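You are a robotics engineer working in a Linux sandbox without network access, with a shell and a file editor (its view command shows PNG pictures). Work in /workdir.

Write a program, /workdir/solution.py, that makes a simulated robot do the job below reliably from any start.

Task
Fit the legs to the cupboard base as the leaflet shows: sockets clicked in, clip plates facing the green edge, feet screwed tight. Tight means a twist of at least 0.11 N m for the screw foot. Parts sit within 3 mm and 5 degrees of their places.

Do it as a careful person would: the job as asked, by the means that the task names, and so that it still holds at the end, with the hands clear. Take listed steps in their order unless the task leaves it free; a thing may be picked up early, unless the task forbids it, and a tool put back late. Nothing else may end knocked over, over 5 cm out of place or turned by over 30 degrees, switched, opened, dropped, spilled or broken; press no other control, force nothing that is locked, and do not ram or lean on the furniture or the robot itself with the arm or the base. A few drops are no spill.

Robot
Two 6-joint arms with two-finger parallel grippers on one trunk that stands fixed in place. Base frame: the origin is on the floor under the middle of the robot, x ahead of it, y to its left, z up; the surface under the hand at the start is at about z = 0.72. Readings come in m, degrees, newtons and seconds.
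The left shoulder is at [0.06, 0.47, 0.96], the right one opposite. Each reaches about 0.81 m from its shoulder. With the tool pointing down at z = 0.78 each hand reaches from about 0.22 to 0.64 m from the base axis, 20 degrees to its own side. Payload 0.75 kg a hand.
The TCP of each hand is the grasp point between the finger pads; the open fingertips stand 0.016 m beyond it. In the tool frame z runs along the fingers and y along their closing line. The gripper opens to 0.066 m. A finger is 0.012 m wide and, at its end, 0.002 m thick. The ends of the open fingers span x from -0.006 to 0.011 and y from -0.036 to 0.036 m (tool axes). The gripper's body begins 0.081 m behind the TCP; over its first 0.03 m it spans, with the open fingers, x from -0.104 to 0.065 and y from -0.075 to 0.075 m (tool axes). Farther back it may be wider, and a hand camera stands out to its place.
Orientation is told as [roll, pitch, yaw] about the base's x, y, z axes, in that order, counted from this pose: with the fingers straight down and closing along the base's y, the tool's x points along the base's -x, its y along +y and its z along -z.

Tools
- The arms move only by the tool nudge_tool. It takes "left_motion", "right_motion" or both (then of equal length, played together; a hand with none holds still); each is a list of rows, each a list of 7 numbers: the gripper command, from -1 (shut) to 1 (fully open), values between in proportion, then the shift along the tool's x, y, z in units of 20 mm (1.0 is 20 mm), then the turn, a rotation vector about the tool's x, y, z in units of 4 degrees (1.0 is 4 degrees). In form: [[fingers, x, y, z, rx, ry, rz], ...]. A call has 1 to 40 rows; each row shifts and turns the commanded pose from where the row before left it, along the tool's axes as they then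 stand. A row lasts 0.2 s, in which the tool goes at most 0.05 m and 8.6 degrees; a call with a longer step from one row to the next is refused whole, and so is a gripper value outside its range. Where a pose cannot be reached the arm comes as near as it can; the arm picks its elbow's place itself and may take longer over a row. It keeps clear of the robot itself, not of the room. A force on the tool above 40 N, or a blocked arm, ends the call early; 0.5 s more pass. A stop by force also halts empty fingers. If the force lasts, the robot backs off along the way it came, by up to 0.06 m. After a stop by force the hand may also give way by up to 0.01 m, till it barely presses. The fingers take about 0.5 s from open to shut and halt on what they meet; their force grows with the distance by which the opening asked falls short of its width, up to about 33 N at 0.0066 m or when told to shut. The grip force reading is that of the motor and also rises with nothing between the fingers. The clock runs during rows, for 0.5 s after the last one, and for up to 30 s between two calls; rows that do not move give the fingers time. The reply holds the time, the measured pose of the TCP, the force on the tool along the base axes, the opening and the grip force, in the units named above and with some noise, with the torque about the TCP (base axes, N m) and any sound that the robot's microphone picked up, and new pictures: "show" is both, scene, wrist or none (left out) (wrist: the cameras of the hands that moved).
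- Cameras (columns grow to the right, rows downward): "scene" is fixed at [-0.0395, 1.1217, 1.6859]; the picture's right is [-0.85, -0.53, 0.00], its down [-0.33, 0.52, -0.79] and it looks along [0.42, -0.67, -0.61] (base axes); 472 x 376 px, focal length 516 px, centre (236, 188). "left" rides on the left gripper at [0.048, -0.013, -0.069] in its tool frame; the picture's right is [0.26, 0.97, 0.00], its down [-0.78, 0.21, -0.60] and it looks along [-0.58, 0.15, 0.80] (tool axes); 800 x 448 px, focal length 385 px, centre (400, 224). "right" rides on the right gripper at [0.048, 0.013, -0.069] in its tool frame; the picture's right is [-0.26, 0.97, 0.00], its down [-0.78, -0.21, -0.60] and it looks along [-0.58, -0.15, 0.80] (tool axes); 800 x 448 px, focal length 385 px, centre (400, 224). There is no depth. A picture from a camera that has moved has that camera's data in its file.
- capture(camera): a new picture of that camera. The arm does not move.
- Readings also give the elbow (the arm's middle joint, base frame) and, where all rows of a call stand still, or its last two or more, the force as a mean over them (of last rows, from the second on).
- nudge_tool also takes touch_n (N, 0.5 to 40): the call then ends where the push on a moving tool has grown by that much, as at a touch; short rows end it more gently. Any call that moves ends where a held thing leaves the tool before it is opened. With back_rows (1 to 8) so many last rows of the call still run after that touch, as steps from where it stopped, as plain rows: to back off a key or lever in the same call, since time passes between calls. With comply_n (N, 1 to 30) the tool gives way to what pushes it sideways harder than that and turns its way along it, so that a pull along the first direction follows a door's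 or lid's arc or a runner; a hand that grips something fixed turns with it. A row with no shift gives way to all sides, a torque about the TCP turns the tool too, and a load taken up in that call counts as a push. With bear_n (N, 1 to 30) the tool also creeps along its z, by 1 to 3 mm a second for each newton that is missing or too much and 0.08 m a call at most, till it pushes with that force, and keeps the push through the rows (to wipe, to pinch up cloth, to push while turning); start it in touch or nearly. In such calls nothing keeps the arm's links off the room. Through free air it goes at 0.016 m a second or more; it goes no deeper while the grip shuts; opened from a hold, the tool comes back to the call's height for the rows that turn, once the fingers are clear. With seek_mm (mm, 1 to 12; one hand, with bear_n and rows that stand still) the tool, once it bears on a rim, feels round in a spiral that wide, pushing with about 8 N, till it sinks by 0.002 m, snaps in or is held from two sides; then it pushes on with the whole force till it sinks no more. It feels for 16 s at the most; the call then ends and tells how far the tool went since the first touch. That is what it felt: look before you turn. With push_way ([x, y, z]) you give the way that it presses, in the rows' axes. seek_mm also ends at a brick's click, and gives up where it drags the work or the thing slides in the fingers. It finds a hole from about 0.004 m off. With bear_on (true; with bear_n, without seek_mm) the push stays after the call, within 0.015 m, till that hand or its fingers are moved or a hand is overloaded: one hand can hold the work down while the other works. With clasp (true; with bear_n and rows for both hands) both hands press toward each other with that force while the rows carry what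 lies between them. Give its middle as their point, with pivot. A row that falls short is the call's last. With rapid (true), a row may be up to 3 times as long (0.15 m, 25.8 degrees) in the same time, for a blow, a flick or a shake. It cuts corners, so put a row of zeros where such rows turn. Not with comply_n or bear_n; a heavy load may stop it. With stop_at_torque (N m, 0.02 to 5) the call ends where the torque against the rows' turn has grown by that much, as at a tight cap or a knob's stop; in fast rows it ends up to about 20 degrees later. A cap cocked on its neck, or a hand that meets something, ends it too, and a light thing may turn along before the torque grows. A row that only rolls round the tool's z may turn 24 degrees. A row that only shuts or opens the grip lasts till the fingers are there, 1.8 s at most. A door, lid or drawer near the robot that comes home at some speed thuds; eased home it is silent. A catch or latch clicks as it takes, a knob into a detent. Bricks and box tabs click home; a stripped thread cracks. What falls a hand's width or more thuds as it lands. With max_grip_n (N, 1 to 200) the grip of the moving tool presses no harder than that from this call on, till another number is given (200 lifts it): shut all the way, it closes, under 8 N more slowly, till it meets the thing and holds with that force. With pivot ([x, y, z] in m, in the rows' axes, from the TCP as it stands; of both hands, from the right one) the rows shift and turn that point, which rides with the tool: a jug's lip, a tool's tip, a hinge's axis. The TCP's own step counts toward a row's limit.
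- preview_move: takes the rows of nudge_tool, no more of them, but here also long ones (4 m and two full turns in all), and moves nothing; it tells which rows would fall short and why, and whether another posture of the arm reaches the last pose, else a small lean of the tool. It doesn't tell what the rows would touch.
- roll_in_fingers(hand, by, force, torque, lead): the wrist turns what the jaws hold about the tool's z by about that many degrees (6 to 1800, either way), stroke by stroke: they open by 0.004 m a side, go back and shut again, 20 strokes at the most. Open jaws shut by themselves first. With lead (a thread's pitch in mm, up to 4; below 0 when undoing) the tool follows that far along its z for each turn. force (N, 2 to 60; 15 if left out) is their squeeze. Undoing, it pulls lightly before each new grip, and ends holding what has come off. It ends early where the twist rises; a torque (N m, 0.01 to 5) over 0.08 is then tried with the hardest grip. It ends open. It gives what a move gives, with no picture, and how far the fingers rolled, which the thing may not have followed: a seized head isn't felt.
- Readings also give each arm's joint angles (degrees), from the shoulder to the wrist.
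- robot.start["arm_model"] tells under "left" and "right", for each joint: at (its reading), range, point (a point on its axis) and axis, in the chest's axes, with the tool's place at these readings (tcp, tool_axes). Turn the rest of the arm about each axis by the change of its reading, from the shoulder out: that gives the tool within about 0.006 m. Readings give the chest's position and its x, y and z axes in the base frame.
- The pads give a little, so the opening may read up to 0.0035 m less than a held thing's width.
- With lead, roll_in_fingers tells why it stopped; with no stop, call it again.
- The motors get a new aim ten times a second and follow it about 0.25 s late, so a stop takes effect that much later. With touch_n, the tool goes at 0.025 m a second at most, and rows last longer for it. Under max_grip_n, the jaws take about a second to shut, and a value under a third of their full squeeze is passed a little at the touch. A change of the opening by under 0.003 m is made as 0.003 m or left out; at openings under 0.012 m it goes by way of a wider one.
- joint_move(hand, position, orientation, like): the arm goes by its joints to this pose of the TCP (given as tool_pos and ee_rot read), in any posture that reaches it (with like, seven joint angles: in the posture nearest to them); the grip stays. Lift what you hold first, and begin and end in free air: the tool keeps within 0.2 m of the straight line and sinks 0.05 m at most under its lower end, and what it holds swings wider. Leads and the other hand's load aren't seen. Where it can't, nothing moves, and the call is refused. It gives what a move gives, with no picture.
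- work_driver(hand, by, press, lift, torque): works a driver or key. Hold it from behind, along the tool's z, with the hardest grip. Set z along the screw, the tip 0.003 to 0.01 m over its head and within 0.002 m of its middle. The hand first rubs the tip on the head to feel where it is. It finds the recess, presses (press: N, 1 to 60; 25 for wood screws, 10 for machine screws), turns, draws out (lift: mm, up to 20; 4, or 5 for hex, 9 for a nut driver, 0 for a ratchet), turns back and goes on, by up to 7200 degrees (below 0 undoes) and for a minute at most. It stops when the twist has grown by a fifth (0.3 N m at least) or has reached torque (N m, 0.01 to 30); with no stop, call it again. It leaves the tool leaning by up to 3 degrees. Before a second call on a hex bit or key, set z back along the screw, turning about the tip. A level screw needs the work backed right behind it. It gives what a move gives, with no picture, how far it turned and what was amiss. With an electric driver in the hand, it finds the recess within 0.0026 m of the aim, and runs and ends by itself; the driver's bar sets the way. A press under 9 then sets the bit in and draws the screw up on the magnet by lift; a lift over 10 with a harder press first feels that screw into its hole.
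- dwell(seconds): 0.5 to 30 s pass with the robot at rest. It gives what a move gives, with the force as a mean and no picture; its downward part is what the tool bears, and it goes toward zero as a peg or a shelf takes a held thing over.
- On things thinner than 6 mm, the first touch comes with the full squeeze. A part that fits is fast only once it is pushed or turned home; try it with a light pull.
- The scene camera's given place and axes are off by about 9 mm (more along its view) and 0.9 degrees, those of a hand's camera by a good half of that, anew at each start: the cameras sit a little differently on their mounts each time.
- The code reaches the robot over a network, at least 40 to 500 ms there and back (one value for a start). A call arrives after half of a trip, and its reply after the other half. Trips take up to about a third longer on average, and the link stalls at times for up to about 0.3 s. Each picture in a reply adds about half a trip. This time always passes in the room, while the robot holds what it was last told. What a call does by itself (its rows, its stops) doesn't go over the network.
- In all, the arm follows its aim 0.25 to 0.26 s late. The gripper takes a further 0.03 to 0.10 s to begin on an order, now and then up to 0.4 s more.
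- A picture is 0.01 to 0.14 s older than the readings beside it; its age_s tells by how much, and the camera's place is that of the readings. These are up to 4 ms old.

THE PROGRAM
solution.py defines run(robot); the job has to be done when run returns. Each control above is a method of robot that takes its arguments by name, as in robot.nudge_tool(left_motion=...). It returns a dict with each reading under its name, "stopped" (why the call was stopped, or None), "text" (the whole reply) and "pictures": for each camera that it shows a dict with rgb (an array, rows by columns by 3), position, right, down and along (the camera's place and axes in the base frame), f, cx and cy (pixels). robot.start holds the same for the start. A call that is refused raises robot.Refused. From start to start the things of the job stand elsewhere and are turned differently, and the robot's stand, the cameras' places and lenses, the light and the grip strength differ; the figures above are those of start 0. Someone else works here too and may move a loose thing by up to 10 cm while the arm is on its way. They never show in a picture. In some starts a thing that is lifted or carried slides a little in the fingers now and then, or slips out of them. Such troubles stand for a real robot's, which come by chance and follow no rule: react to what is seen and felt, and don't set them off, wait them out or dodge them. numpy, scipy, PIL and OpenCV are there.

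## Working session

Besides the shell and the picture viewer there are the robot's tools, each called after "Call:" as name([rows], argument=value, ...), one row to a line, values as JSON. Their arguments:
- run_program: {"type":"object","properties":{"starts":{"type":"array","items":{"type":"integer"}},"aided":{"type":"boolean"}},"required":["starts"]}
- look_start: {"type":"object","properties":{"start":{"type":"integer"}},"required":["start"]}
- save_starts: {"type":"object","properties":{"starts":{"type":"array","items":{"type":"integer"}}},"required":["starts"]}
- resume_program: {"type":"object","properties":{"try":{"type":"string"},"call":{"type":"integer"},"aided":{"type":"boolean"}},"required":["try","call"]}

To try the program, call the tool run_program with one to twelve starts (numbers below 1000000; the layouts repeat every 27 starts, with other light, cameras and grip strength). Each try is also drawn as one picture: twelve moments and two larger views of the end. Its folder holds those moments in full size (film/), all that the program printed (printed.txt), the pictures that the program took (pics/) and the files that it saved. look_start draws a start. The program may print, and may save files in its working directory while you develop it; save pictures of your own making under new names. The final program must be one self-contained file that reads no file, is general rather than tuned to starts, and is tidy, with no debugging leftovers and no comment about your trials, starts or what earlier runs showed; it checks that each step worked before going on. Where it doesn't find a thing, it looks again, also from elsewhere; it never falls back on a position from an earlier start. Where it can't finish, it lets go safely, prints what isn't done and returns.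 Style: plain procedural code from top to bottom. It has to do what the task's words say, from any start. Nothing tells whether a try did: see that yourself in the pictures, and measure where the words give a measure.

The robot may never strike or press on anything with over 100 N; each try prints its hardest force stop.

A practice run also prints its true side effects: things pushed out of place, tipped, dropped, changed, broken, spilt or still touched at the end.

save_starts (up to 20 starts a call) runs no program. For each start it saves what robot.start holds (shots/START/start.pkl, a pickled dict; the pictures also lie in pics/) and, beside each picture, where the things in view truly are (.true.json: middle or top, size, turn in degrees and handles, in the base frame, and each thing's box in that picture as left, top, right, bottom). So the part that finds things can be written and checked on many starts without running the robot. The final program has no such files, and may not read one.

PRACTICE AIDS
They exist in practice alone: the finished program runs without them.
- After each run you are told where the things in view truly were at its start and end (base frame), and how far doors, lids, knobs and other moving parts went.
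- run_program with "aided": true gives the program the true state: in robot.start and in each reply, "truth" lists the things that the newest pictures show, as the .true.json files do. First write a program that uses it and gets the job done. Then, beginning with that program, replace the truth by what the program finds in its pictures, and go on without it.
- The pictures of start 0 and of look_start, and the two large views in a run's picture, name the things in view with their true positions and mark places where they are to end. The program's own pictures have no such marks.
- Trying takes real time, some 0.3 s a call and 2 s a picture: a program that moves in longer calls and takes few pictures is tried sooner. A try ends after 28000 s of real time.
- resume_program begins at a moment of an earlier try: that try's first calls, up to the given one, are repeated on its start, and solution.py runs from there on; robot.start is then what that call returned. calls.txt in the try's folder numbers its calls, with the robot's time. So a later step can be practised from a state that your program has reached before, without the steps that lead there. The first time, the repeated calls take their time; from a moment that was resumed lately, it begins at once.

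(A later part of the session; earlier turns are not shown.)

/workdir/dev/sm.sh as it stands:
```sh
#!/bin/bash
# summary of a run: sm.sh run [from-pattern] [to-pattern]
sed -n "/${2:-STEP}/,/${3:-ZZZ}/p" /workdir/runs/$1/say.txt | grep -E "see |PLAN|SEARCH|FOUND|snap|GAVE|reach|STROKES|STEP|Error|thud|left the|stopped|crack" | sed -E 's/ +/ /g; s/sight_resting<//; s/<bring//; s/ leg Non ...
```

Call:
run_program(starts=[0,2,3,4,5,18], aided=true)

```text
start 0: the program ran to its end; ended at 1721 s after 763 calls; force stops 0; side effects: none; picture: runs/019_start0/film.png
truly, at the start (base frame, m): leg tube middle [0.335, 0.397, 0.762], turned 73.0 degrees; leg tube middle [0.485, 0.4, 0.78], turned -90.0 degrees; leg tube middle [0.447, 0.341, 0.78], turned 127.0 degrees; leg tube middle [0.417, 0.4, 0.78], turned -90.0 degrees; plinth clip middle [0.429, -0.075, 0.751], turned 152.0 degrees; plinth clip middle [0.4, -0.152, 0.751], turned 111.0 degrees; leg socket middle [0.65, 0.315, 0.761], turned -90.0 degrees; leg socket middle [0.65, 0.4, 0.761], turned -90.0 degrees; leg socket middle [0.565, 0.315, 0.761], turned -90.0 degrees; leg socket middle [0.565, 0.4, 0.761], turned -90.0 degrees; screw foot middle [0.65, -0.095, 0.763], turned -90.0 degrees; screw foot middle [0.65, -0.18, 0.763], turned -90.0 degrees; screw foot middle [0.565, -0.095, 0.763], turned -90.0 degrees; screw foot middle [0.565, -0.18, 0.763], turned -90.0 degrees; cupboard base panel middle [0.54, 0.11, 0.747], turned -90.0 degrees; leg kit board middle [0.54, 0.11, 0.742], turned -90.0 degrees
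truly, at the end (base frame, m): leg tube middle [0.443, 0.198, 0.803], turned 48.0 degrees; leg tube middle [0.635, 0.199, 0.803], turned -70.0 degrees; leg tube middle [0.635, 0.023, 0.803], turned 28.0 degrees; plinth clip middle [0.438, 0.198, 0.801], turned -91.0 degrees; plinth clip middle [0.437, 0.023, 0.801], turned -89.0 degrees; leg socket middle [0.443, 0.199, 0.767], turned -119.0 degrees; leg socket middle [0.635, 0.199, 0.767], turned -111.0 degrees; leg socket middle [0.635, 0.023, 0.767], turned 150.0 degrees; leg socket middle [0.443, 0.023, 0.767], turned -140.0 degrees; screw foot middle [0.443, 0.198, 0.845], turned -85.0 degrees; screw foot middle [0.635, 0.023, 0.845], turned 49.0 degrees; screw foot middle [0.635, 0.199, 0.845], turned -10.0 degrees
All four legs are fitted.

start 2: the program ran to its end; ended at 1811 s after 781 calls; force stops 0; side effects: none; picture: runs/019_start2/film.png
truly, at the start (base frame, m): leg tube middle [0.327, 0.117, 0.762], turned 94.0 degrees; leg tube middle [0.414, 0.304, 0.78], turned -165.0 degrees; leg tube middle [0.35, 0.019, 0.762], turned 124.0 degrees; leg tube middle [0.496, 0.357, 0.78], turned -62.0 degrees; plinth clip middle [0.345, -0.067, 0.733], turned -125.0 degrees; plinth clip middle [0.381, -0.255, 0.751], turned -143.0 degrees; leg socket middle [0.65, 0.215, 0.761], turned -90.0 degrees; leg socket middle [0.65, 0.3, 0.761], turned -90.0 degrees; leg socket middle [0.565, 0.215, 0.761], turned -90.0 degrees; leg socket middle [0.565, 0.3, 0.761], turned -90.0 degrees; screw foot middle [0.65, -0.195, 0.763], turned -90.0 degrees; screw foot middle [0.65, -0.28, 0.763], turned -90.0 degrees; screw foot middle [0.565, -0.195, 0.763], turned -90.0 degrees; screw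 foot middle [0.565, -0.28, 0.763], turned -90.0 degrees; cupboard base panel middle [0.54, 0.01, 0.747], turned -90.0 degrees; leg kit board middle [0.54, 0.01, 0.742], turned -90.0 degrees
truly, at the end (base frame, m): leg tube middle [0.636, -0.077, 0.803], turned -164.0 degrees; leg tube middle [0.443, 0.098, 0.803], turned -175.0 degrees; leg tube middle [0.635, 0.098, 0.803], turned -107.0 degrees; leg tube middle [0.443, -0.078, 0.803], turned -72.0 degrees; plinth clip middle [0.437, 0.099, 0.801], turned -90.0 degrees; plinth clip middle [0.436, -0.078, 0.801], turned -90.0 degrees; leg socket middle [0.635, 0.099, 0.767], turned -79.0 degrees; leg socket middle [0.443, -0.078, 0.767], turned -112.0 degrees; leg socket middle [0.635, -0.077, 0.767], turned -126.0 degrees; leg socket middle [0.443, 0.098, 0.767], turned -118.0 degrees; screw foot middle [0.636, -0.077, 0.845], turned 19.0 degrees; screw foot middle [0.443, 0.098, 0.845], turned -61.0 degrees; screw foot middle [0.443, -0.078, 0.845], turned -69.0 degrees; screw foot middle [0.635, 0.098, 0.845], turned 43.0 degrees
All four legs are fitted.

start 3: the program ran to its end; ended at 2199 s after 935 calls; force stops 3, the hardest at 40 N; side effects: none; picture: runs/019_start3/film.png
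truly, at the start (base frame, m): leg tube middle [0.323, 0.249, 0.762], turned 26.0 degrees; leg tube middle [0.485, 0.25, 0.78], turned -90.0 degrees; leg tube middle [0.336, 0.103, 0.762], turned 154.0 degrees; leg tube middle [0.474, 0.301, 0.78], turned 16.0 degrees; plinth clip middle [0.318, -0.208, 0.733], turned 155.0 degrees; plinth clip middle [0.429, -0.219, 0.751], turned -81.0 degrees; leg socket middle [0.65, 0.165, 0.761], turned -90.0 degrees; leg socket middle [0.65, 0.25, 0.761], turned -90.0 degrees; leg socket middle [0.565, 0.165, 0.761], turned -90.0 degrees; leg socket middle [0.565, 0.25, 0.761], turned -90.0 degrees; screw foot middle [0.65, -0.245, 0.763], turned -90.0 degrees; screw foot middle [0.65, -0.33, 0.763], turned -90.0 degrees; screw foot middle [0.565, -0.245, 0.763], turned -90.0 degrees; screw foot middle [0.565, -0.33, 0.763], turned -90.0 degrees; cupboard base panel middle [0.54, -0.04, 0.747], turned -90.0 degrees; leg kit board middle [0.54, -0.04, 0.742], turned -90.0 degrees
truly, at the end (base frame, m): leg tube middle [0.443, 0.048, 0.803], turned 86.0 degrees; leg tube middle [0.635, 0.049, 0.803], turned 125.0 degrees; leg tube middle [0.635, -0.127, 0.803], turned 99.0 degrees; leg tube middle [0.443, -0.127, 0.803], turned -136.0 degrees; plinth clip middle [0.437, -0.127, 0.801], turned -92.0 degrees; plinth clip middle [0.438, 0.048, 0.801], turned -91.0 degrees; leg socket middle [0.443, -0.127, 0.767], turned -141.0 degrees; leg socket middle [0.635, -0.127, 0.767], turned -116.0 degrees; leg socket middle [0.635, 0.049, 0.767], turned 180.0 degrees; leg socket middle [0.443, 0.049, 0.767], turned -135.0 degrees; screw foot middle [0.635, -0.127, 0.848], turned -124.0 degrees; screw foot middle [0.443, -0.127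, 0.845], turned -61.0 degrees; screw foot middle [0.635, 0.049, 0.845], turned -83.0 degrees; screw foot middle [0.443, 0.048, 0.845], turned 50.0 degrees
All four legs are fitted.

start 4: the program ran to its end; ended at 2170 s after 1044 calls; force stops 0; side effects: none; picture: runs/019_start4/film.png
truly, at the start (base frame, m): leg tube middle [0.496, 0.224, 0.78], turned 78.0 degrees; leg tube middle [0.474, 0.124, 0.78], turned 46.0 degrees; leg tube middle [0.477, 0.297, 0.762], turned 163.0 degrees; plinth clip middle [0.311, -0.2, 0.733], turned 109.0 degrees; plinth clip middle [0.381, -0.378, 0.751], turned -166.0 degrees; leg socket middle [0.65, 0.115, 0.761], turned -90.0 degrees; leg socket middle [0.65, 0.2, 0.761], turned -90.0 degrees; leg socket middle [0.565, 0.115, 0.761], turned -90.0 degrees; leg socket middle [0.565, 0.2, 0.761], turned -90.0 degrees; screw foot middle [0.65, -0.295, 0.763], turned -90.0 degrees; screw foot middle [0.65, -0.38, 0.763], turned -90.0 degrees; screw foot middle [0.565, -0.295, 0.763], turned -90.0 degrees; screw foot middle [0.565, -0.38, 0.763], turned -90.0 degrees; cupboard base panel middle [0.54, -0.09, 0.747], turned -90.0 degrees; leg kit board middle [0.54, -0.09, 0.742], turned -90.0 degrees
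truly, at the end (base frame, m): leg tube middle [0.443, -0.003, 0.804], turned -58.0 degrees; leg tube middle [0.635, -0.002, 0.803], turned 35.0 degrees; leg tube middle [0.636, -0.178, 0.803], turned -131.0 degrees; leg tube middle [0.443, -0.179, 0.803], turned 4.0 degrees; plinth clip middle [0.436, -0.003, 0.801], turned -91.0 degrees; plinth clip middle [0.437, -0.179, 0.801], turned -91.0 degrees; leg socket middle [0.443, -0.002, 0.767], turned -36.0 degrees; leg socket middle [0.636, -0.178, 0.767], turned -146.0 degrees; leg socket middle [0.444, -0.178, 0.767], turned -123.0 degrees; leg socket middle [0.635, -0.002, 0.767], turned 33.0 degrees; screw foot middle [0.636, -0.178, 0.845], turned 164.0 degrees; screw foot middle [0.443, -0.003, 0.845], turned 36.0 degrees; screw foot middle [0.443, -0.179, 0.845], turned -63.0 degrees; screw foot middle [0.635, -0.002, 0.845], turned -41.0 degrees
All four legs are fitted.

start 5: the program ran to its end; ended at 1340 s after 534 calls; force stops 0; side effects: none; picture: runs/019_start5/film.png
truly, at the start (base frame, m): leg tube middle [0.349, -0.113, 0.762], turned -165.0 degrees; leg tube middle [0.473, 0.251, 0.78], turned 50.0 degrees; leg tube middle [0.468, 0.111, 0.78], turned 162.0 degrees; leg tube middle [0.417, 0.2, 0.78], turned -90.0 degrees; plinth clip middle [0.321, 0.011, 0.733], turned -24.0 degrees; plinth clip middle [0.383, -0.353, 0.751], turned 81.0 degrees; leg socket middle [0.65, 0.115, 0.761], turned -90.0 degrees; leg socket middle [0.65, 0.2, 0.761], turned -90.0 degrees; leg socket middle [0.565, 0.115, 0.761], turned -90.0 degrees; leg socket middle [0.565, 0.2, 0.761], turned -90.0 degrees; screw foot middle [0.65, -0.295, 0.763], turned -90.0 degrees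; screw foot middle [0.65, -0.38, 0.763], turned -90.0 degrees; screw foot middle [0.565, -0.295, 0.763], turned -90.0 degrees; cupboard base panel middle [0.54, -0.09, 0.747], turned -90.0 degrees; leg kit board middle [0.54, -0.09, 0.742], turned -90.0 degrees
truly, at the end (base frame, m): leg tube middle [0.635, -0.178, 0.803], turned -175.0 degrees; leg tube middle [0.442, -0.176, 0.804], turned 134.0 degrees; leg tube middle [0.634, -0.003, 0.804], turned 117.0 degrees; leg tube middle [0.443, -0.002, 0.803], turned -99.0 degrees; plinth clip middle [0.365, 0.027, 0.745], turned 1.0 degrees; plinth clip middle [0.435, -0.177, 0.801], turned -90.0 degrees; leg socket middle [0.635, -0.002, 0.768], turned -63.0 degrees; leg socket middle [0.635, -0.178, 0.767], turned -142.0 degrees; leg socket middle [0.443, -0.177, 0.768], turned -64.0 degrees; leg socket middle [0.444, -0.002, 0.767], turned -118.0 degrees; screw foot middle [0.65, -0.295, 0.763], turned -90.0 degrees; screw foot middle [0.65, -0.38, 0.763], turned -90.0 degrees; screw foot middle [0.565, -0.295, 0.763], turned -90.0 degrees; screw foot middle [0.565, -0.38, 0.763], turned -90.0 degrees
Not done: clip on the front left leg, foot on the back right leg, foot on the back left leg, foot on the front right leg, foot on the front left leg

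start 18: the program ran to its end; ended at 1665 s after 789 calls; force stops 0; side effects: none; picture: runs/019_start18/film.png
truly, at the start (base frame, m): leg tube middle [0.333, 0.289, 0.762], turned -97.0 degrees; leg tube middle [0.487, 0.44, 0.78], turned 146.0 degrees; leg tube middle [0.358, 0.398, 0.762], turned -29.0 degrees; leg tube middle [0.417, 0.4, 0.78], turned -90.0 degrees; plinth clip middle [0.47, -0.131, 0.751], turned 57.0 degrees; plinth clip middle [0.358, -0.09, 0.743], turned -91.0 degrees; leg socket middle [0.65, 0.315, 0.761], turned -90.0 degrees; leg socket middle [0.65, 0.4, 0.761], turned -90.0 degrees; leg socket middle [0.565, 0.315, 0.761], turned -90.0 degrees; leg socket middle [0.565, 0.4, 0.761], turned -90.0 degrees; screw foot middle [0.65, -0.095, 0.763], turned -90.0 degrees; screw foot middle [0.65, -0.18, 0.763], turned -90.0 degrees; screw foot middle [0.565, -0.095, 0.763], turned -90.0 degrees; screw foot middle [0.565, -0.18, 0.763], turned -90.0 degrees; cupboard base panel middle [0.54, 0.11, 0.747], turned -90.0 degrees; leg kit board middle [0.54, 0.11, 0.742], turned -90.0 degrees
truly, at the end (base frame, m): leg tube middle [0.636, 0.023, 0.803], turned 118.0 degrees; leg tube middle [0.443, 0.198, 0.803], turned 94.0 degrees; leg tube middle [0.443, 0.023, 0.803], turned 20.0 degrees; leg tube middle [0.635, 0.198, 0.803], turned 113.0 degrees; plinth clip middle [0.437, 0.023, 0.801], turned -92.0 degrees; plinth clip middle [0.437, 0.199, 0.801], turned -91.0 degrees; leg socket middle [0.635, 0.199, 0.767], turned -99.0 degrees; leg socket middle [0.443, 0.022, 0.767], turned -129.0 degrees; leg socket middle [0.635, 0.023, 0.767], turned 151.0 degrees; leg socket middle [0.443, 0.198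, 0.767], turned -120.0 degrees; screw foot middle [0.443, 0.023, 0.845], turned 26.0 degrees; screw foot middle [0.635, 0.198, 0.845], turned -121.0 degrees; screw foot middle [0.443, 0.198, 0.845], turned -45.0 degrees; screw foot middle [0.636, 0.023, 0.845], turned 11.0 degrees
All four legs are fitted.
```

```bash
cd /workdir; sed -n '/STEP foot 0/,/STEP foot 1/p' runs/019_start3/say.txt | grep -E "see |STROKE|stopped|PLAN|SEARCH" | sed -E 's/ +/ /g; s/sight_resting<//; s/ TRUE.*err/ err/' | cut -c1-200
```

```text
PLAN foot [ 96.3 -87.7] cpu 0.4 right cost 0.4 tilt 25 from [ 109.2 -205. 762.7] relay None
 see take_hold<bring foot leg None ok worth 0.97 91/94 moved [ 2.3 0. -1. 0.4 -0.5 0.6] lean 0.5 err [ 1.5 0.1 -1.2]
 see sight_held<hover_over<put_on_leg foot leg None ok worth 0.78 116/149 moved [-1.1 0.4 0.3 1.2 -1.8 0.1] lean 2.0 err [ 2. 0.6 -1.1]
 see let_go<put_on_leg foot leg 0 ok worth 0.90 93/100 moved [ 0. -0.5 -1. 0.2 0. -0.9] lean 0.7 err [ 2.5 0.8 -1. ]
STROKES 0 right tilt 45 span 110
 see screw_in foot leg 0 ok worth 0.85 86/99 moved [-0.2 1. -0.7 -0.6 -0.1 0.5] lean 0.5 err [ 2.3 1.8 -1.8]
 STROKE 8 True foot z853 y172 t0 tube z803 y111 t0 rel 61.0
 see screw_in foot leg 0 ok worth 0.73 87/119 moved [-0.1 -0.4 -0.1 0.2 0.1 1.4] lean 0.5 err [ 1.3 0.5 -0.8]
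 STROKE 8 True foot z852 y63 t0 tube z803 y107 t0 rel 316.0
 see screw_in foot leg 0 ok worth 0.52 55/105 moved [ 2.6 5.6 -2.7 -3.4 1.4 -1.4] lean 3.3 err [ 4.8 7. -2.5]
 STROKE 21 True foot z852 y-47 t0 tube z803 y103 t0 rel 210.0
 see screw_in foot leg 0 ok worth 0.81 100/124 moved [-1.5 -5.1 0.5 3. -0.9 1.1] lean 0.1 err [ 3.3 2. -2. ]
 STROKE 21 True foot z851 y-156 t0 tube z803 y102 t0 rel 102.0
 see screw_in foot leg 0 ok worth 0.54 56/103 moved [ 2.3 5.6 -2.9 -3.4 1.3 -0.4] lean 3.8 err [ 5.6 7.5 -3.9]
 STROKE 21 True foot z850 y95 t0 tube z803 y101 t0 rel 354.0
 see screw_in foot leg 0 ok worth 0.83 99/119 moved [-2.1 -5.9 1.3 3.6 -1.3 -0.8] lean 0.2 err [ 3.5 1.6 -1.6]
 STROKE 21 True foot z849 y-14 t0 tube z803 y100 t0 rel 246.0
 see screw_in foot leg 0 ok worth 0.69 82/118 moved [-1.5 -0.5 -0.5 0.2 -0.9 -0.2] lean 0.8 err [ 2. 0.2 -1.1]
 STROKE 21 True foot z848 y-124 t0 tube z803 y99 t0 rel 137.0
 see screw_in foot leg 0 ok worth 0.63 73/116 moved [ 0.4 -0.6 -1.4 0.3 0.1 1. ] lean 0.9 err [ 2.4 0.6 -1.5]
 see look_again<find_again foot leg 0 ok worth 0.68 84/122 moved [-0.3 -0.6 0.7 0.3 -0.2 0.1] lean 1.2 err [ 2.1 0. -0.8]
```

```bash
cd /workdir && dev/sm.sh 019_start5 "STEP clip 3" ZZZ 200 | head -60
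```

```text
STEP clip 3
PLAN clip [-96.4 87.4] NONE
SEARCH bring None
FOUND True f[ 25 -205 763]1 f[ 25 -290 763]2 f[ 110 -205 762]2 f[ 111 -289 762]1 c[-171 122 742]56
PLAN clip [-96.4 87.4] NONE
SEARCH bring None
FOUND True f[ 26 -205 762]1 f[ 25 -290 763]2 f[ 111 -205 762]1 f[ 111 -289 762]1 c[-171 122 742]56
PLAN clip [-96.4 87.4] NONE
SEARCH bring None
FOUND True f[ 27 -205 762]1 f[ 25 -290 763]2 f[ 111 -205 762]1 f[ 111 -289 762]1 c[-171 122 742]56
PLAN clip [-96.4 87.4] NONE
SEARCH bring None
FOUND True f[ 26 -205 762]1 f[ 25 -290 763]2 f[ 111 -205 762]1 f[ 111 -290 762]1 c[-171 122 742]57
PLAN clip [-96.4 87.4] NONE
SEARCH bring None
FOUND True f[ 26 -205 762]1 f[ 26 -290 763]2 f[ 111 -205 763]1 f[ 111 -289 762]2 c[-171 122 742]57
PLAN clip [-96.4 87.4] NONE
SEARCH bring None
FOUND True f[ 26 -205 762]1 f[ 25 -290 763]2 f[ 110 -205 763]1 f[ 111 -289 762]2 c[-171 122 742]56
PLAN clip [-96.4 87.4] NONE
SEARCH bring None
FOUND True f[ 26 -205 762]1 f[ 25 -290 763]2 f[ 111 -205 762]1 f[ 110 -290 762]1 c[-171 122 742]56
PLAN clip [-96.4 87.4] NONE
SEARCH bring None
FOUND True f[ 26 -205 762]1 f[ 26 -290 762]2 f[ 110 -205 762]2 f[ 111 -289 762]2 c[-171 122 742]57
PLAN clip [-96.4 87.4] NONE
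SEARCH bring None
FOUND True f[ 26 -205 763]1 f[ 26 -290 763]2 f[ 110 -205 762]2 f[ 111 -289 762]2 c[-171 122 741]57
PLAN clip [-96.4 87.4] NONE
SEARCH bring None
FOUND True f[ 25 -205 763]1 f[ 26 -290 762]1 f[ 111 -205 762]1 f[ 111 -290 762]2 c[-171 122 742]56
PLAN clip [-96.4 87.4] NONE
SEARCH bring None
FOUND True f[ 26 -205 762]1 f[ 26 -290 762]1 f[ 111 -205 762]1 f[ 111 -290 762]2 c[-171 122 743]57
PLAN clip [-96.4 87.4] NONE
SEARCH bring None
FOUND True f[ 25 -205 763]2 f[ 25 -290 763]2 f[ 110 -205 762]1 f[ 110 -289 762]2 c[-171 122 742]56
PLAN clip [-96.4 87.4] NONE
SEARCH bring None
FOUND True f[ 25 -205 763]2 f[ 26 -290 762]2 f[ 110 -205 763]2 f[ 111 -290 762]2 c[-171 121 742]56
PLAN clip [-96.4 87.4] NONE
SEARCH bring None
FOUND True f[ 25 -205 763]2 f[ 26 -290 762]2 f[ 110 -205 762]2 f[ 111 -289 762]2 c[-171 122 742]57
GAVE UP clip 3
```

```bash
cd /workdir; ls; wc -l src/*; cat dev/mk.sh; cat dev/log.py; ls runs
```

```text
dev
pics
runs
shots
solution.py
src
start0
  149 src/a_math.py
   85 src/b_shapes.py
  155 src/c_see.py
  190 src/d_move.py
  202 src/e_calib.py
  329 src/f_parts.py
  182 src/g_plan.py
  228 src/h_work.py
   75 src/i_screw.py
   68 src/j_run.py
 1663 total
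#!/bin/bash
# usage: mk.sh [extra python lines or files]
cd /workdir; cat src/[a-w]_*.py dev/log.py > solution.py
for a in "$@"; do if [ -f "$a" ]; then cat "$a" >> solution.py; else echo "$a" >> solution.py; fi; done
python -c "import ast;ast.parse(open('solution.py').read())" && python -m pyflakes solution.py 2>/dev/null | head


# ---- development logging (not part of the final program)
import pickle, time, sys, traceback
np.set_printoptions(suppress=True, linewidth=250, precision=1)
LOG=[]; FITS=[]; TR={'yb':None,'things':[]}; KN={'leg tube':'tube','leg socket':'socket','screw foot':'foot','plinth clip':'clip'}
HALF={'socket':(0,0,.021),'tube':(0,0,.0425),'foot':(0,0,.023),'clip':(.0065,0,.013)}
def say(*a):
    with open('say.txt','a') as f: print(*a,file=f)
def chain(n=2):
    f=sys._getframe(n); out=[]
    while f and f.f_code.co_name not in ('run','fit_one'):
        if not f.f_code.co_name.startswith(('w_','<')) and f.f_code.co_name not in ('drive','follow','send'): out.append(f.f_code.co_name)
        f=f.f_back
    return '<'.join(out[:3])
def note_truth(r):
    if r.get('truth'):
        for t in r['truth']:
            if 'panel' in t['name'] and TR['yb'] is None: TR['yb']=t['centre'][1]; TR['xb']=t['centre'][0]
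        if TR['yb'] is not None: TR['things']=[(KN[t['name']],np.array(t['centre'])-[TR['xb'],TR['yb'],0],t['yaw'],t['tilt']) for t in r['truth'] if t['name'] in KN]
def true_of(kind,T):
    c=moved(T,HALF[kind]); ts=[t for t in TR['things'] if t[0]==kind]
    if not ts: return ''
    t=min(ts,key=lambda t:length(t[1]-c))
    return f"TRUE {(t[1]*1e3).round().astype(int)} tilt {t[3]} yaw {t[2]} err {(c-t[1])*1e3}"+(f" dyaw {wrapped(heading(T[:3,0])-(t[2]-90)*DEG)/DEG:.0f}" if kind=='clip' else '')
def wrap(name):
    def deco(w):
        old=globals()[name]; globals()[name]=lambda *a,**k: w(old,*a,**k)
    return deco
@wrap('send')
def w_send(old,job,arm,rows,**o):
    q0=arm['q'].copy(); r=old(job,arm,rows,**o); h=arm['hand']; note_truth(r); c=chain(3)
    ex=[l[:150] for l in r['text'].split('\n') if not l.startswith(('t:','left_','right_','chest','left joints','right joints'))]
    LOG.append(dict({k:v for k,v in r.items() if k not in('pictures','text')},mount=arm['mount'],hand=h,tag=c,model=arm['model'].copy(),q=arm['q'].copy(),aim=None,n=len(rows),ex=ex))
    say(f"#{len(LOG)} {c} {h[0]} t{r['t']:.0f} n{len(rows)}",moved(tool_of(arm),PAD)*1e3,'q',(arm['q']/DEG).round().astype(int),'F',np.round(r[h+'_wrist_force']).astype(int),'w%.1f'%(r[h+'_grip_width']*1e3),*(['low',arm['part']['pose'][:3,3]*1e3] if arm['part'] else []),r['stopped'] or '',ex or '')
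    if DEV.get('states') and 'show' in o and c.startswith(('draw_back','travel<look')): pickle.dump({k:v for k,v in job.items() if k not in('robot','reply','bare')},open(f'state{len(LOG)}.pkl','wb'))
    return r
@wrap('restate_aim')
def w_restate(old,job,arm):
    q0=arm['q'].copy(); r0=job['reply']; old(job,arm); r=job['reply']; h=arm['hand']
    if not (LOG and LOG[-1]['t']==r['t']): LOG.append(dict({k:v for k,v in r.items() if k not in('pictures','text')},hand=h,tag='restate',q=arm['q'].copy(),aim=arm['aim'].copy(),ex=[]))
    note_truth(r); say(f"#{len(LOG)} restate t{r['t']:.0f} moved",((arm['q']-q0)/DEG).round(1),r['stopped'] or '')
@wrap('stroke')
def w_stroke(old,job,arm,tools,press):
    ok=old(job,arm,tools,press); c=moved(tools[0],PAD); ts={t[0]:t for t in TR['things'] if length(t[1][:2]-c[:2])<.03}
    say('  STROKE',press,ok,*[f"{k} z{t[1][2]*1e3:.0f} y{t[2]:.0f} t{t[3]}" for k,t in sorted(ts.items()) if k!='socket'],'rel',(ts['foot'][2]-ts['tube'][2])%360 if 'tube' in ts and 'foot' in ts else ''); return ok
@wrap('drive')
def w_drive(old,job,arm,aims,*a,**o):
    r=old(job,arm,aims,*a,**o)
    if LOG: LOG[-1]['aim']=arm['aim'].copy()
    return r
@wrap('fit_part')
def w_fit_part(old,views,kind,T,*a,**k):
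    f=old(views,kind,T,*a,**k); TR.setdefault('fits',[]).append(f); return f
@wrap('sight_part')
def w_sight_part(old,job,views,part,starts,spread,frame=None,*a,**k):
    T0=part['pose'].copy(); TR['fits']=[]; ok=old(job,views,part,starts,spread,frame,*a,**k); c=chain(3)
    f=([f for f in TR['fits'] if f['pose'] is part['pose']] or [max(TR['fits'],key=lambda f:f['worth'])])[0]
    mv=np.r_[(moved(f['pose'],HALF[part['kind']])-moved(T0,HALF[part['kind']]))*1e3,to_step(f['pose']@inverse(T0))[3:]/DEG]
    if 'search' not in c or not ok:
        say(f"  see {c} {part['kind']} leg {part['leg']} {'ok' if ok else 'FAILED'} worth {f['worth']:.2f} {f['on_edge']}/{f['in_sight']} moved",mv,f"lean {lean(f['pose'])/DEG:.1f}",true_of(part['kind'],f['pose']))
    if len(views)==1:
        v=views[0]; FITS.append(dict(call=len(LOG),tag=c,kind=part['kind'],leg=part['leg'],before=T0,after=f['pose'],ok=ok,worth=f['worth'],spread=spread,frame=frame,starts=starts,truth=list(TR['things']),parts=[dict(p) for p in job['parts'] if p is not part],
            view=dict({k:v[k] for k in('camera','f','centre','q','opening','hand')},jpg=cv2.imencode('.jpg',v['rgb'],[1,96,cv2.IMWRITE_JPEG_SAMPLING_FACTOR,cv2.IMWRITE_JPEG_SAMPLING_FACTOR_444])[1],hid=cv2.imencode('.png',v['hidden'])[1])))
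    return ok
@wrap('plan_move')
def w_plan_move(old,job,kind,goal):
    t0=time.process_time(); p=old(job,kind,goal)
    say('PLAN',kind,goal[:2,3]*1e3,'cpu %.1f'%(time.process_time()-t0),*([p['key'][0],'cost %.1f'%p['cost'],'tilt %.0f'%(np.arccos(np.clip(-p['grasp'][2,2],-1,1))/DEG),'from',middle(p['part'])*1e3,'relay',None if p['relay'] is None else p['relay'][:2,3]*1e3] if p else ['NONE']))
    return p
@wrap('search')
def w_search(old,job,near=None,views=()):
    say('SEARCH',chain(3),None if near is None else near*1e3); ok=old(job,near,views)
    say('FOUND',ok,*[f"{p['kind'][0]}{(middle(p)*1e3).round().astype(int)}{lean(p['pose'])/DEG:.0f}" for p in job['parts'] if p['leg'] is None]); return ok
@wrap('plan_strokes')
def w_plan_strokes(old,job,part):
    p=old(job,part); say('STROKES',part['leg'],p[0],'tilt %.0f'%(p[1]/DEG),'span',5*len(p[2])-5); return p
@wrap('fit_one')
def w_fit_one(old,job,kind,leg):
    if (kind,leg)==DEV.get('until'): return False
    say('STEP',kind,leg); pickle.dump({k:v for k,v in job.items() if k not in('robot','reply','bare')},open(f'state{len(LOG)}.pkl','wb')); say('  state',len(LOG))
    ok=old(job,kind,leg); say('DONE' if ok else 'GAVE UP',kind,leg); return ok
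def resumed(robot,run,n,yb):
    job=pickle.load(open(f'/workdir/runs/{run}/state{n}.pkl','rb')); job['robot']=robot; job['reply']=robot.start; TR['yb']=yb; TR['xb']=.54
    for h in HANDS: job[h].setdefault('lasting',job[h]['model'])
    for p in job['parts']: p.setdefault('failed',[])
    note_reply(job,robot.start); note_truth(robot.start); return job
def tells(leg):
    say('   TRUE',*[f"{t[0]}{(t[1]*1e3).round().astype(int)} yaw {t[2]} tilt {t[3]};" for t in TR['things'] if length(t[1][:2]-HOLES[leg][:2])<.03])
DEV={}
def go_on(run,n,yb,steps=None):
    def main(robot):
        job=resumed(robot,run,n,yb)
        if all(fit_one(job,kind,leg) for kind,leg in steps or [s for s in STEPS if not is_home(on_leg(job,*s))]) and not steps:
            for leg in (2,3): check_clip(job,leg)
        for h in HANDS: park(job,job[h])
    DEV['main']=main
_run=run
def run(robot):
    note_truth(robot.start)
    try: DEV.get('main',_run)(robot)
    except Exception: say(traceback.format_exc()); print(traceback.format_exc()[-600:])
    finally: pickle.dump((LOG,FITS),open('log.pkl','wb'))
002_start1
004_start0
005_start1
006_start0
006_start5
006_start7
007_start3
007_start7
008_start0
008_start2
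008_start3
008_start5
009_start2
010_start0
010_start2
010_start3
010_start5
011_start2
012_start0
012_start1
012_start12
012_start18
012_start22
012_start23
012_start24
012_start26
012_start3
012_start4
012_start5
012_start8
013_start2
013_start5
014_start0
014_start2
014_start3
014_start4
015_start2
016_start2
017_start2
018_start2
019_start0
019_start18
019_start2
019_start3
019_start4
019_start5
```

```bash
cd /workdir; cat src/a_math.py src/b_shapes.py src/c_see.py
```

```text
"""Fit four legs to a cupboard base: sockets, tubes, plinth clips and screw feet, in the leaflet's order.

All places are told in the panel's frame: x from the green edge to the back, y to the left, z up from the floor.
Poses are 4 x 4 matrices, lengths are in metres and angles in radians.
"""
from functools import partial
from itertools import product

import cv2
import numpy as np
from scipy.spatial.transform import Rotation

cv2.setNumThreads(1)
MM = 0.001
DEG = np.pi / 180
HANDS = ("left", "right")
OTHER = {"left": "right", "right": "left"}
SIDE = {"left": 1, "right": -1}
WORK_AHEAD = 0.52


# ---------------------------------------------------------------- poses

def pose(rotation=None, place=(0, 0, 0)):
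    T = np.eye(4)
    if rotation is not None:
        T[:3, :3] = rotation
    T[:3, 3] = place
    return T


def shift(x=0.0, y=0.0, z=0.0):
    return pose(None, (x, y, z))


def turn_z(angle):
    c, s = np.cos(angle), np.sin(angle)
    return np.array([[c, -s, 0, 0], [s, c, 0, 0], [0, 0, 1, 0], [0, 0, 0, 1.0]])


def turn_y(angle):
    c, s = np.cos(angle), np.sin(angle)
    return np.array([[c, 0, s, 0], [0, 1, 0, 0], [-s, 0, c, 0], [0, 0, 0, 1.0]])


def inverse(T):
    return pose(T[:3, :3].T, -T[:3, 3] @ T[:3, :3])


def moved(T, points):
    return np.asarray(points) @ T[:3, :3].T + T[:3, 3]


def from_step(step):
    """The pose of a shift and a rotation vector."""
    return pose(cv2.Rodrigues(np.array(step[3:6], float))[0], step[:3])


def to_step(T):
    return np.r_[T[:3, 3], Rotation.from_matrix(T[:3, :3]).as_rotvec()]


def length(vector):
    return float(np.linalg.norm(vector))


def wrapped(angle):
    return (angle + np.pi) % (2 * np.pi) - np.pi


def heading(vector):
    return float(np.arctan2(vector[1], vector[0]))


def lean(T):
    """How far the z axis of a pose is from upright."""
    return float(np.arccos(np.clip(T[2, 2], -1, 1)))


def between(A, B, share):
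    return A @ from_step(to_step(inverse(A) @ B) * share)


# ---------------------------------------------------------------- the arms' geometry

UPPER_ARM = np.array([0.05955, 0.0, 0.3])
FOREARM = 0.3
WRIST_TO_TCP = 0.1997
SHOULDERS = {"left": np.array([0.06, 0.47, 0.96]), "right": np.array([0.06, -0.47, 0.96])}
FINGERS_DOWN = turn_y(np.pi)


def forward(q):
    """The tool's pose, seen from the shoulder."""
    return (turn_z(q[0]) @ turn_y(q[1]) @ shift(*UPPER_ARM) @ turn_y(q[2]) @ shift(z=FOREARM)
            @ turn_z(q[3]) @ turn_y(q[4]) @ turn_z(q[5]) @ shift(z=WRIST_TO_TCP))


def backward(T):
    """The joint angles for a tool pose seen from the shoulder; the elbow is straight where it is too far."""
    wrist = T[:3, 3] - T[:3, 2] * WRIST_TO_TCP
    upper, bent = length(UPPER_ARM), np.arctan2(UPPER_ARM[0], UPPER_ARM[2])
    elbow = np.arccos(np.clip((wrist @ wrist - upper ** 2 - FOREARM ** 2) / (2 * upper * FOREARM), -1, 1))
    waist = heading(wrist)
    shoulder = (np.arctan2(np.hypot(wrist[0], wrist[1]), wrist[2]) - bent
                - np.arctan2(FOREARM * np.sin(elbow), upper + FOREARM * np.cos(elbow)))
    rest = (turn_z(waist) @ turn_y(shoulder + elbow + bent)).T[:3, :3] @ T[:3, :3]
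    return np.array([waist, shoulder, elbow + bent, np.arctan2(rest[1, 2], rest[0, 2]),
                     np.arccos(np.clip(rest[2, 2], -1, 1)), np.arctan2(rest[2, 1], -rest[2, 0])])


def weight_on(q):
    """About what torque the arm's own weight puts on each joint."""
    pitch = q[1] + q[2]
    wrist = 0.8 * (np.sin(pitch) * np.cos(q[4]) + np.cos(pitch) * np.sin(q[4]) * np.cos(q[3]))
    elbow = 3.75 * np.sin(pitch) + wrist
    return np.array([0, 6.2 * np.sin(q[1] + 0.2) + elbow, elbow, 0, wrist, 0])


def aimed(toward, tilt):
    """Fingers that lean from straight down by tilt toward a heading, and close along a level line."""
    return turn_z(toward) @ turn_y(-tilt) @ FINGERS_DOWN


def read_joints(reply, hand):
    rotation = Rotation.from_euler("xyz", reply[hand + "_ee_rot"], degrees=True).as_matrix()
    return backward(pose(rotation, np.array(reply[hand + "_tool_pos"]) - SHOULDERS[hand]) @ FINGERS_DOWN)


def picture_pose(picture):
    u, _, v = np.linalg.svd(np.array([picture["right"], picture["down"], picture["along"]], float).T)
    return pose(u @ v, picture["position"])


# An arm's model: six joint offsets, the shoulder's place, the camera's shift and turn, and the sag of three joints.

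def true_tool(model, q):
    sag = np.array([0, model[15], model[16], 0, model[17], 0])
    return shift(*model[6:9]) @ forward(q + model[:6] + sag * weight_on(q))


def true_camera(model, mount, q):
    return true_tool(model, q) @ mount @ from_step(model[9:15])


def joints_for(model, tool):
    q = backward(shift(*-model[6:9]) @ tool) - model[:6]
    return q - np.array([0, model[15], model[16], 0, model[17], 0]) * weight_on(q)


# ---------------------------------------------------------------- the kit's shapes

def ring(radius, z, count=40, centre=(0, 0)):
    angles = np.arange(count) * 2 * np.pi / count
    return np.c_[centre[0] + radius * np.cos(angles), centre[1] + radius * np.sin(angles), np.full(count, z)]


def drum(radius, low, high):
    return np.vstack([ring(radius, low), ring(radius, high)])


def block(xs, ys, zs):
    return np.array([(x, y, z) for x in xs for y in ys for z in zs], float)


TABLE_Z, BOARD_Z, PANEL_Z = 0.72, 0.738, 0.756
PANEL_FACE = np.array([(-0.132, -0.132, PANEL_Z), (0.14, -0.132, PANEL_Z), (0.14, 0.132, PANEL_Z), (-0.132, 0.132, PANEL_Z)])
HOLES = [np.array([x, y, PANEL_Z]) for x in (0.096, -0.096) for y in (-0.088, 0.088)]
HOLE_RIMS = [ring(0.0078, PANEL_Z, 24, hole)[::-1] for hole in HOLES]

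# The board, the panel in its jig, and the two holders: their spans along x and y, and their tops.
LEVELS = [((-0.165, 0.165), (-0.37, 0.37), BOARD_Z), ((-0.152, 0.152), (-0.144, 0.144), 0.748),
          ((-0.14, 0.14), (-0.132, 0.132), PANEL_Z), ((0, 0.137), (0.178, 0.317), 0.75), ((0, 0.137), (-0.317, -0.178), 0.764)]

# Each part's frame has its origin at its lower end and z along its axis; a clip's plate lies toward its x.
COUNTS = {"socket": 4, "tube": 4, "clip": 2, "foot": 4}
STEPS = [(kind, leg) for kind in COUNTS for leg in range(4 - COUNTS[kind], 4)]
# For each kind: how high over its hole it comes to rest when put in, how far it slides to get there, and what carries it.
SEATS = {"socket": (-0.01, 0.01, None), "tube": (0.004, 0.028, "socket"), "clip": (0.032, 0.057, "tube"), "foot": (0.075, 0.014, "tube")}
DRUMS = {"socket": [(0.0072, 0, 0.01), (0.029, 0.01, 0.014), (0.02, 0.014, 0.042)],
         "tube": [(0.016, 0, 0.085)],
         "foot": [(0.0116, 0, 0.024), (0.0191, 0.024, 0.039), (0.025, 0.039, 0.046)]}
BORES = {"socket": (0.0165, 0.042), "tube": (0.0123, 0.085)}
# The ways in which the round parts can rest: leaning by so many degrees, and sunk so deep into a hole.
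STANDING = [("socket", 0, 0.01), ("socket", 0, 0), ("tube", 0, 0), ("foot", 0, 0.024), ("foot", 0, 0)]
FALLEN = [("socket", 25, 0), ("socket", 108, 0), ("socket", 180, 0), ("tube", 90, 0), ("foot", 71, 0), ("foot", 180, 0)]
CLIP_ANGLES = np.linspace(-149, 149, 21) * DEG
CLIP_RING = [np.array([(r * np.cos(a), r * np.sin(a), z) for r in (0.0165, 0.0205) for a in pair for z in (0, 0.018)])
             for pair in zip(CLIP_ANGLES[::2], CLIP_ANGLES[2::2])]
CLIP_PLATE = block((0.026, 0.0298), (-0.0217, 0.0217), (0, 0.026))
PIECES = {kind: [drum(*one) for one in drums] for kind, drums in DRUMS.items()}
PIECES["foot"][0] = np.vstack([ring(0.0092, 0), drum(0.0116, 0.0024, 0.024)])
PIECES["foot"][2] = np.vstack([ring(0.0191, 0.0378), drum(0.025, 0.0391, 0.045), ring(0.024, 0.046)])
PIECES["clip"] = CLIP_RING + [block((0.018, 0.026), (-0.008, 0.008), (0, 0.018)), CLIP_PLATE]
PIECES["tube over clip"] = [drum(0.016, 0.046, 0.085)]
MIDDLES = {"socket": (0, 0, 0.021), "tube": (0, 0, 0.0425), "clip": (0, 0, 0.009), "foot": (0, 0, 0.023)}


def arc(radius, z):
    return np.c_[radius * np.cos(CLIP_ANGLES), radius * np.sin(CLIP_ANGLES), np.full(len(CLIP_ANGLES), z)]


def ground_under(points):
    heights = np.full(points.shape[:-1], TABLE_Z)
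    for (x0, x1), (y0, y1), top in LEVELS:
        heights[(points[..., 0] > x0) & (points[..., 0] < x1) & (points[..., 1] > y0) & (points[..., 1] < y1)] = top
    return heights


def lowest(kind, T):
    return min(moved(T, piece)[:, 2].min() for piece in PIECES[kind])


def middle(part):
    return moved(part["pose"], MIDDLES[part["kind"]])


def outside_by(kind, points):
    """How far points in a round part's frame lie outside it."""
    out = np.hypot(points[:, 0], points[:, 1])
    return np.min([np.maximum(out - radius, np.maximum(low - points[:, 2], points[:, 2] - high))
                   for radius, low, high in DRUMS[kind]], axis=0)


def finger_blades(opening):
    blade = np.vstack([block((-0.0014, 0.0086), (0, 0.0016), (0.0172,)), block((-0.018, 0.018), (0.0045, 0.0223), (-0.03,))])
    return [(blade + (0, opening / 2, 0)) * (1, side, 1) for side in (-1, 1)]


def finger_pieces(opening):
    blade = np.vstack([block((-0.0014, 0.0086), (0, 0.0016), (0.0172,)), block((-0.03, 0.025), (0.007, 0.037), (-0.063,))])
    knuckle = drum(0.013, 0.005, 0.027)[::2, [0, 2, 1]] + (0.0145, 0, -0.0455)
    root = block((-0.03, 0.024), (0.006, 0.03), (-0.08, -0.05))
    return [(piece + (0, opening / 2, 0)) * (1, side, 1) for side in (-1, 1) for piece in (blade, knuckle, root)]

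# ---------------------------------------------------------------- fitting outlines to pictures

def new_view(picture, camera):
    """A picture with its camera. In "tone" all that is light or coloured stands out from the black parts."""
    rgb = cv2.GaussianBlur(np.asarray(picture["rgb"], np.float32), (0, 0), 0.8)
    layers = {"rgb": rgb, "grey": rgb.mean(axis=2), "blue": rgb[..., 2], "tone": 2 * rgb.max(axis=2) - rgb.min(axis=2)}
    return {**{name: np.minimum(layer + 0.5, 255).astype(np.uint8) for name, layer in layers.items()},
            "camera": camera, "f": picture["f"], "centre": np.array([picture["cx"], picture["cy"]]) - 0.5,
            "hidden": np.zeros(rgb.shape[:2], np.uint8)}


def pixels(view, points):
    """Pixels of points that are given in the camera's frame."""
    return view["centre"] + view["f"] * points[..., :2] / np.maximum(points[..., 2:], 0.004)


def sample(image, at):
    at = np.asarray(at, np.float32)
    flat = at.reshape(-1, 2)
    flat = np.vstack([flat, np.zeros((-len(flat) % 256 or 256, 2), np.float32)]).reshape(-1, 256, 2)
    values = cv2.remap(image, flat, None, cv2.INTER_LINEAR, borderMode=cv2.BORDER_REPLICATE).astype(np.float32)
    return values.reshape((-1,) + image.shape[2:])[:at.size // 2].reshape(at.shape[:-1] + image.shape[2:])


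def inside(view, at, margin=4):
    rows, columns = view["grey"].shape
    return ((at[..., 0] > margin) & (at[..., 0] < columns - 1 - margin)
            & (at[..., 1] > margin) & (at[..., 1] < rows - 1 - margin))


def paint(view, T, pieces, mask=None):
    """The pixels that the convex pieces of a thing at T cover."""
    mask = np.zeros_like(view["hidden"]) if mask is None else mask
    seen = inverse(view["camera"]) @ T
    for piece in pieces:
        points = moved(seen, piece)
        if points[:, 2].max() > 0.01:
            corners = cv2.convexHull(np.round(pixels(view, points) * 4).astype(np.int32))
            cv2.fillConvexPoly(mask, corners, 255, shift=2)
    return mask


def widened(mask, by):
    return cv2.dilate(mask, cv2.getStructuringElement(cv2.MORPH_ELLIPSE, (2 * by + 1,) * 2))


def grid_pixels(view, xs, ys, z):
    """The pixels of a level grid of points, and which of these are in sight."""
    here = moved(inverse(view["camera"]), np.stack(np.broadcast_arrays(xs[:, None], ys[None, :], z), axis=-1))
    at = pixels(view, here)
    return at, inside(view, at) & (here[..., 2] > 0.05) & (sample(view["hidden"], at) == 0)


def along_edges(view, seen, starts, ends):
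    """Points along edges a few pixels apart, with the picture's direction to the right of each edge."""
    a, b = moved(seen, starts), moved(seen, ends)
    spans = np.linalg.norm(pixels(view, b) - pixels(view, a), axis=1)
    reached = np.cumsum(np.clip(spans, 0, 900))
    marks = np.arange(1.5, reached[-1], 3.0)
    edge = np.searchsorted(reached, marks)
    share = ((reached[edge] - marks) / np.clip(spans[edge], 1e-6, 900))[:, None]
    points = ends[edge] + share * (starts[edge] - ends[edge])
    here = moved(seen, points)
    run = pixels(view, here + 0.01 * (b - a)[edge]) - pixels(view, here)
    run /= np.linalg.norm(run, axis=1, keepdims=True) + 1e-12
    ahead = here[:, 2] > 0.015
    return points[ahead], np.c_[-run[:, 1], run[:, 0]][ahead]


def silhouette(view, T, pieces):
    """Points on the outline of a thing, with the outward direction in the picture."""
    seen = inverse(view["camera"]) @ T
    starts, ends = [], []
    for piece in pieces:
        hull = cv2.convexHull(pixels(view, moved(seen, piece)).astype(np.float32), clockwise=True, returnPoints=False)[:, 0]
        starts.append(piece[hull])
        ends.append(piece[np.roll(hull, -1)])
    points, outward = along_edges(view, seen, np.vstack(starts), np.vstack(ends))
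    free = sample(paint(view, T, pieces), pixels(view, moved(seen, points)) + 2.0 * outward) < 100
    return points[free], outward[free]


def loop_edges(view, T, loop):
    """Points along a loop that runs anticlockwise round a face, with the direction away from that face."""
    return along_edges(view, inverse(view["camera"]) @ T, loop, np.roll(loop, -1, axis=0))


def find_edges(image, at, outward, sense, reach):
    """Search across each point for an edge; sense 1 is bright outside, -1 dark outside, 0 either."""
    steps = np.arange(-reach - 3, reach + 3.1, 0.5)
    values = sample(image, at[:, None] + steps[None, :, None] * outward[:, None])
    rise = values[:, 3:] - values[:, :-3]
    rise = np.where(sense[:, None] == 0, np.abs(rise), rise * sense[:, None])
    middle = steps[3:] - 0.75
    best = 2 + np.argmax((rise * np.exp(-0.5 * (middle / (reach + 1.0)) ** 2))[:, 2:-2], axis=1)
    index = np.arange(len(at))
    a, b, c = rise[index, best - 1], rise[index, best], rise[index, best + 1]
    offset = middle[best] + 0.5 * np.clip(0.5 * (a - c) / np.minimum(a - 2 * b + c, -1e-6), -1, 1)
    return offset, np.where((b >= a) & (b >= c), b, 0)


def fit(views, A, B, outline, spread, reaches, channel="grey"):
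    """Move a thing at A @ B by a small step between the two, till its outline lies on the pictures' edges.

    outline(view, T) gives points, their outward directions and the sense of each edge; spread is the step's
    covariance beforehand. Returned are the pose, the step, what the pictures alone say of it, and how many
    outline points were in sight and on an edge.
    """
    step, prior = np.zeros(6), np.linalg.inv(spread)
    known, told, on_edge, in_sight = np.zeros((6, 6)), np.zeros(6), 0, 0
    for reach in reaches:
        slopes, offsets, in_sight = [], [], 0
        frame = A @ from_step(step)
        for view in views:
            points, outward, sense = outline(view, frame @ B)
            seen = inverse(view["camera"]) @ frame
            local = moved(B, points)
            here = moved(seen, local)
            at = pixels(view, here)
            keep = inside(view, at) & (sample(view["hidden"], at) == 0)
            if not keep.any():
                continue
            in_sight += int(keep.sum())
            offset, strength = find_edges(view[channel], at[keep], outward[keep], sense[keep], reach)
            good = (strength > 4) & (sample(view["hidden"], at[keep] + offset[:, None] * outward[keep]) == 0)
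            here, normal, local = here[keep][good], outward[keep][good], local[keep][good]
            pull = np.c_[normal, -(normal * here[:, :2]).sum(axis=1) / here[:, 2]] * view["f"] / here[:, 2:]
            pull = pull @ seen[:3, :3]
            slopes.append(np.c_[pull, np.cross(local, pull)])
            offsets.append(offset[good])
        if not slopes:
            break
        J, r = np.vstack(slopes), np.concatenate(offsets)
        change = np.zeros(6)
        for scale in np.array([1.0, 0.6, 0.35, 0.2, 0.2]) * (reach + 1.0):
            weights = 1 / (1 + ((r - J @ change) / scale) ** 2) ** 2 / max(1.5, 0.6 * reach) ** 2
            known, told = J.T @ (J * weights[:, None]), J.T @ (weights * r)
            change = np.linalg.solve(known + prior, told - prior @ step)
        on_edge = int((np.abs(r - J @ change) < max(1.0, reach - 1.0)).sum())
        told = told + known @ step
        step = to_step(from_step(step) @ from_step(change))
    return {"pose": A @ from_step(step) @ B, "step": step, "known": known, "told": told,
            "on_edge": on_edge, "in_sight": in_sight, "share": on_edge / max(in_sight, 1)}


def spread_of(shifts, turns):
    return np.diag(np.r_[np.ones(3) * shifts, np.ones(3) * turns] ** 2)


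def panel_outline(view, T):
    edges = [loop_edges(view, T, PANEL_FACE)] + [loop_edges(view, T, hole) for hole in HOLE_RIMS]
    points, outward = (np.vstack(column) for column in zip(*edges))
    return points, outward, -np.ones(len(points))
```

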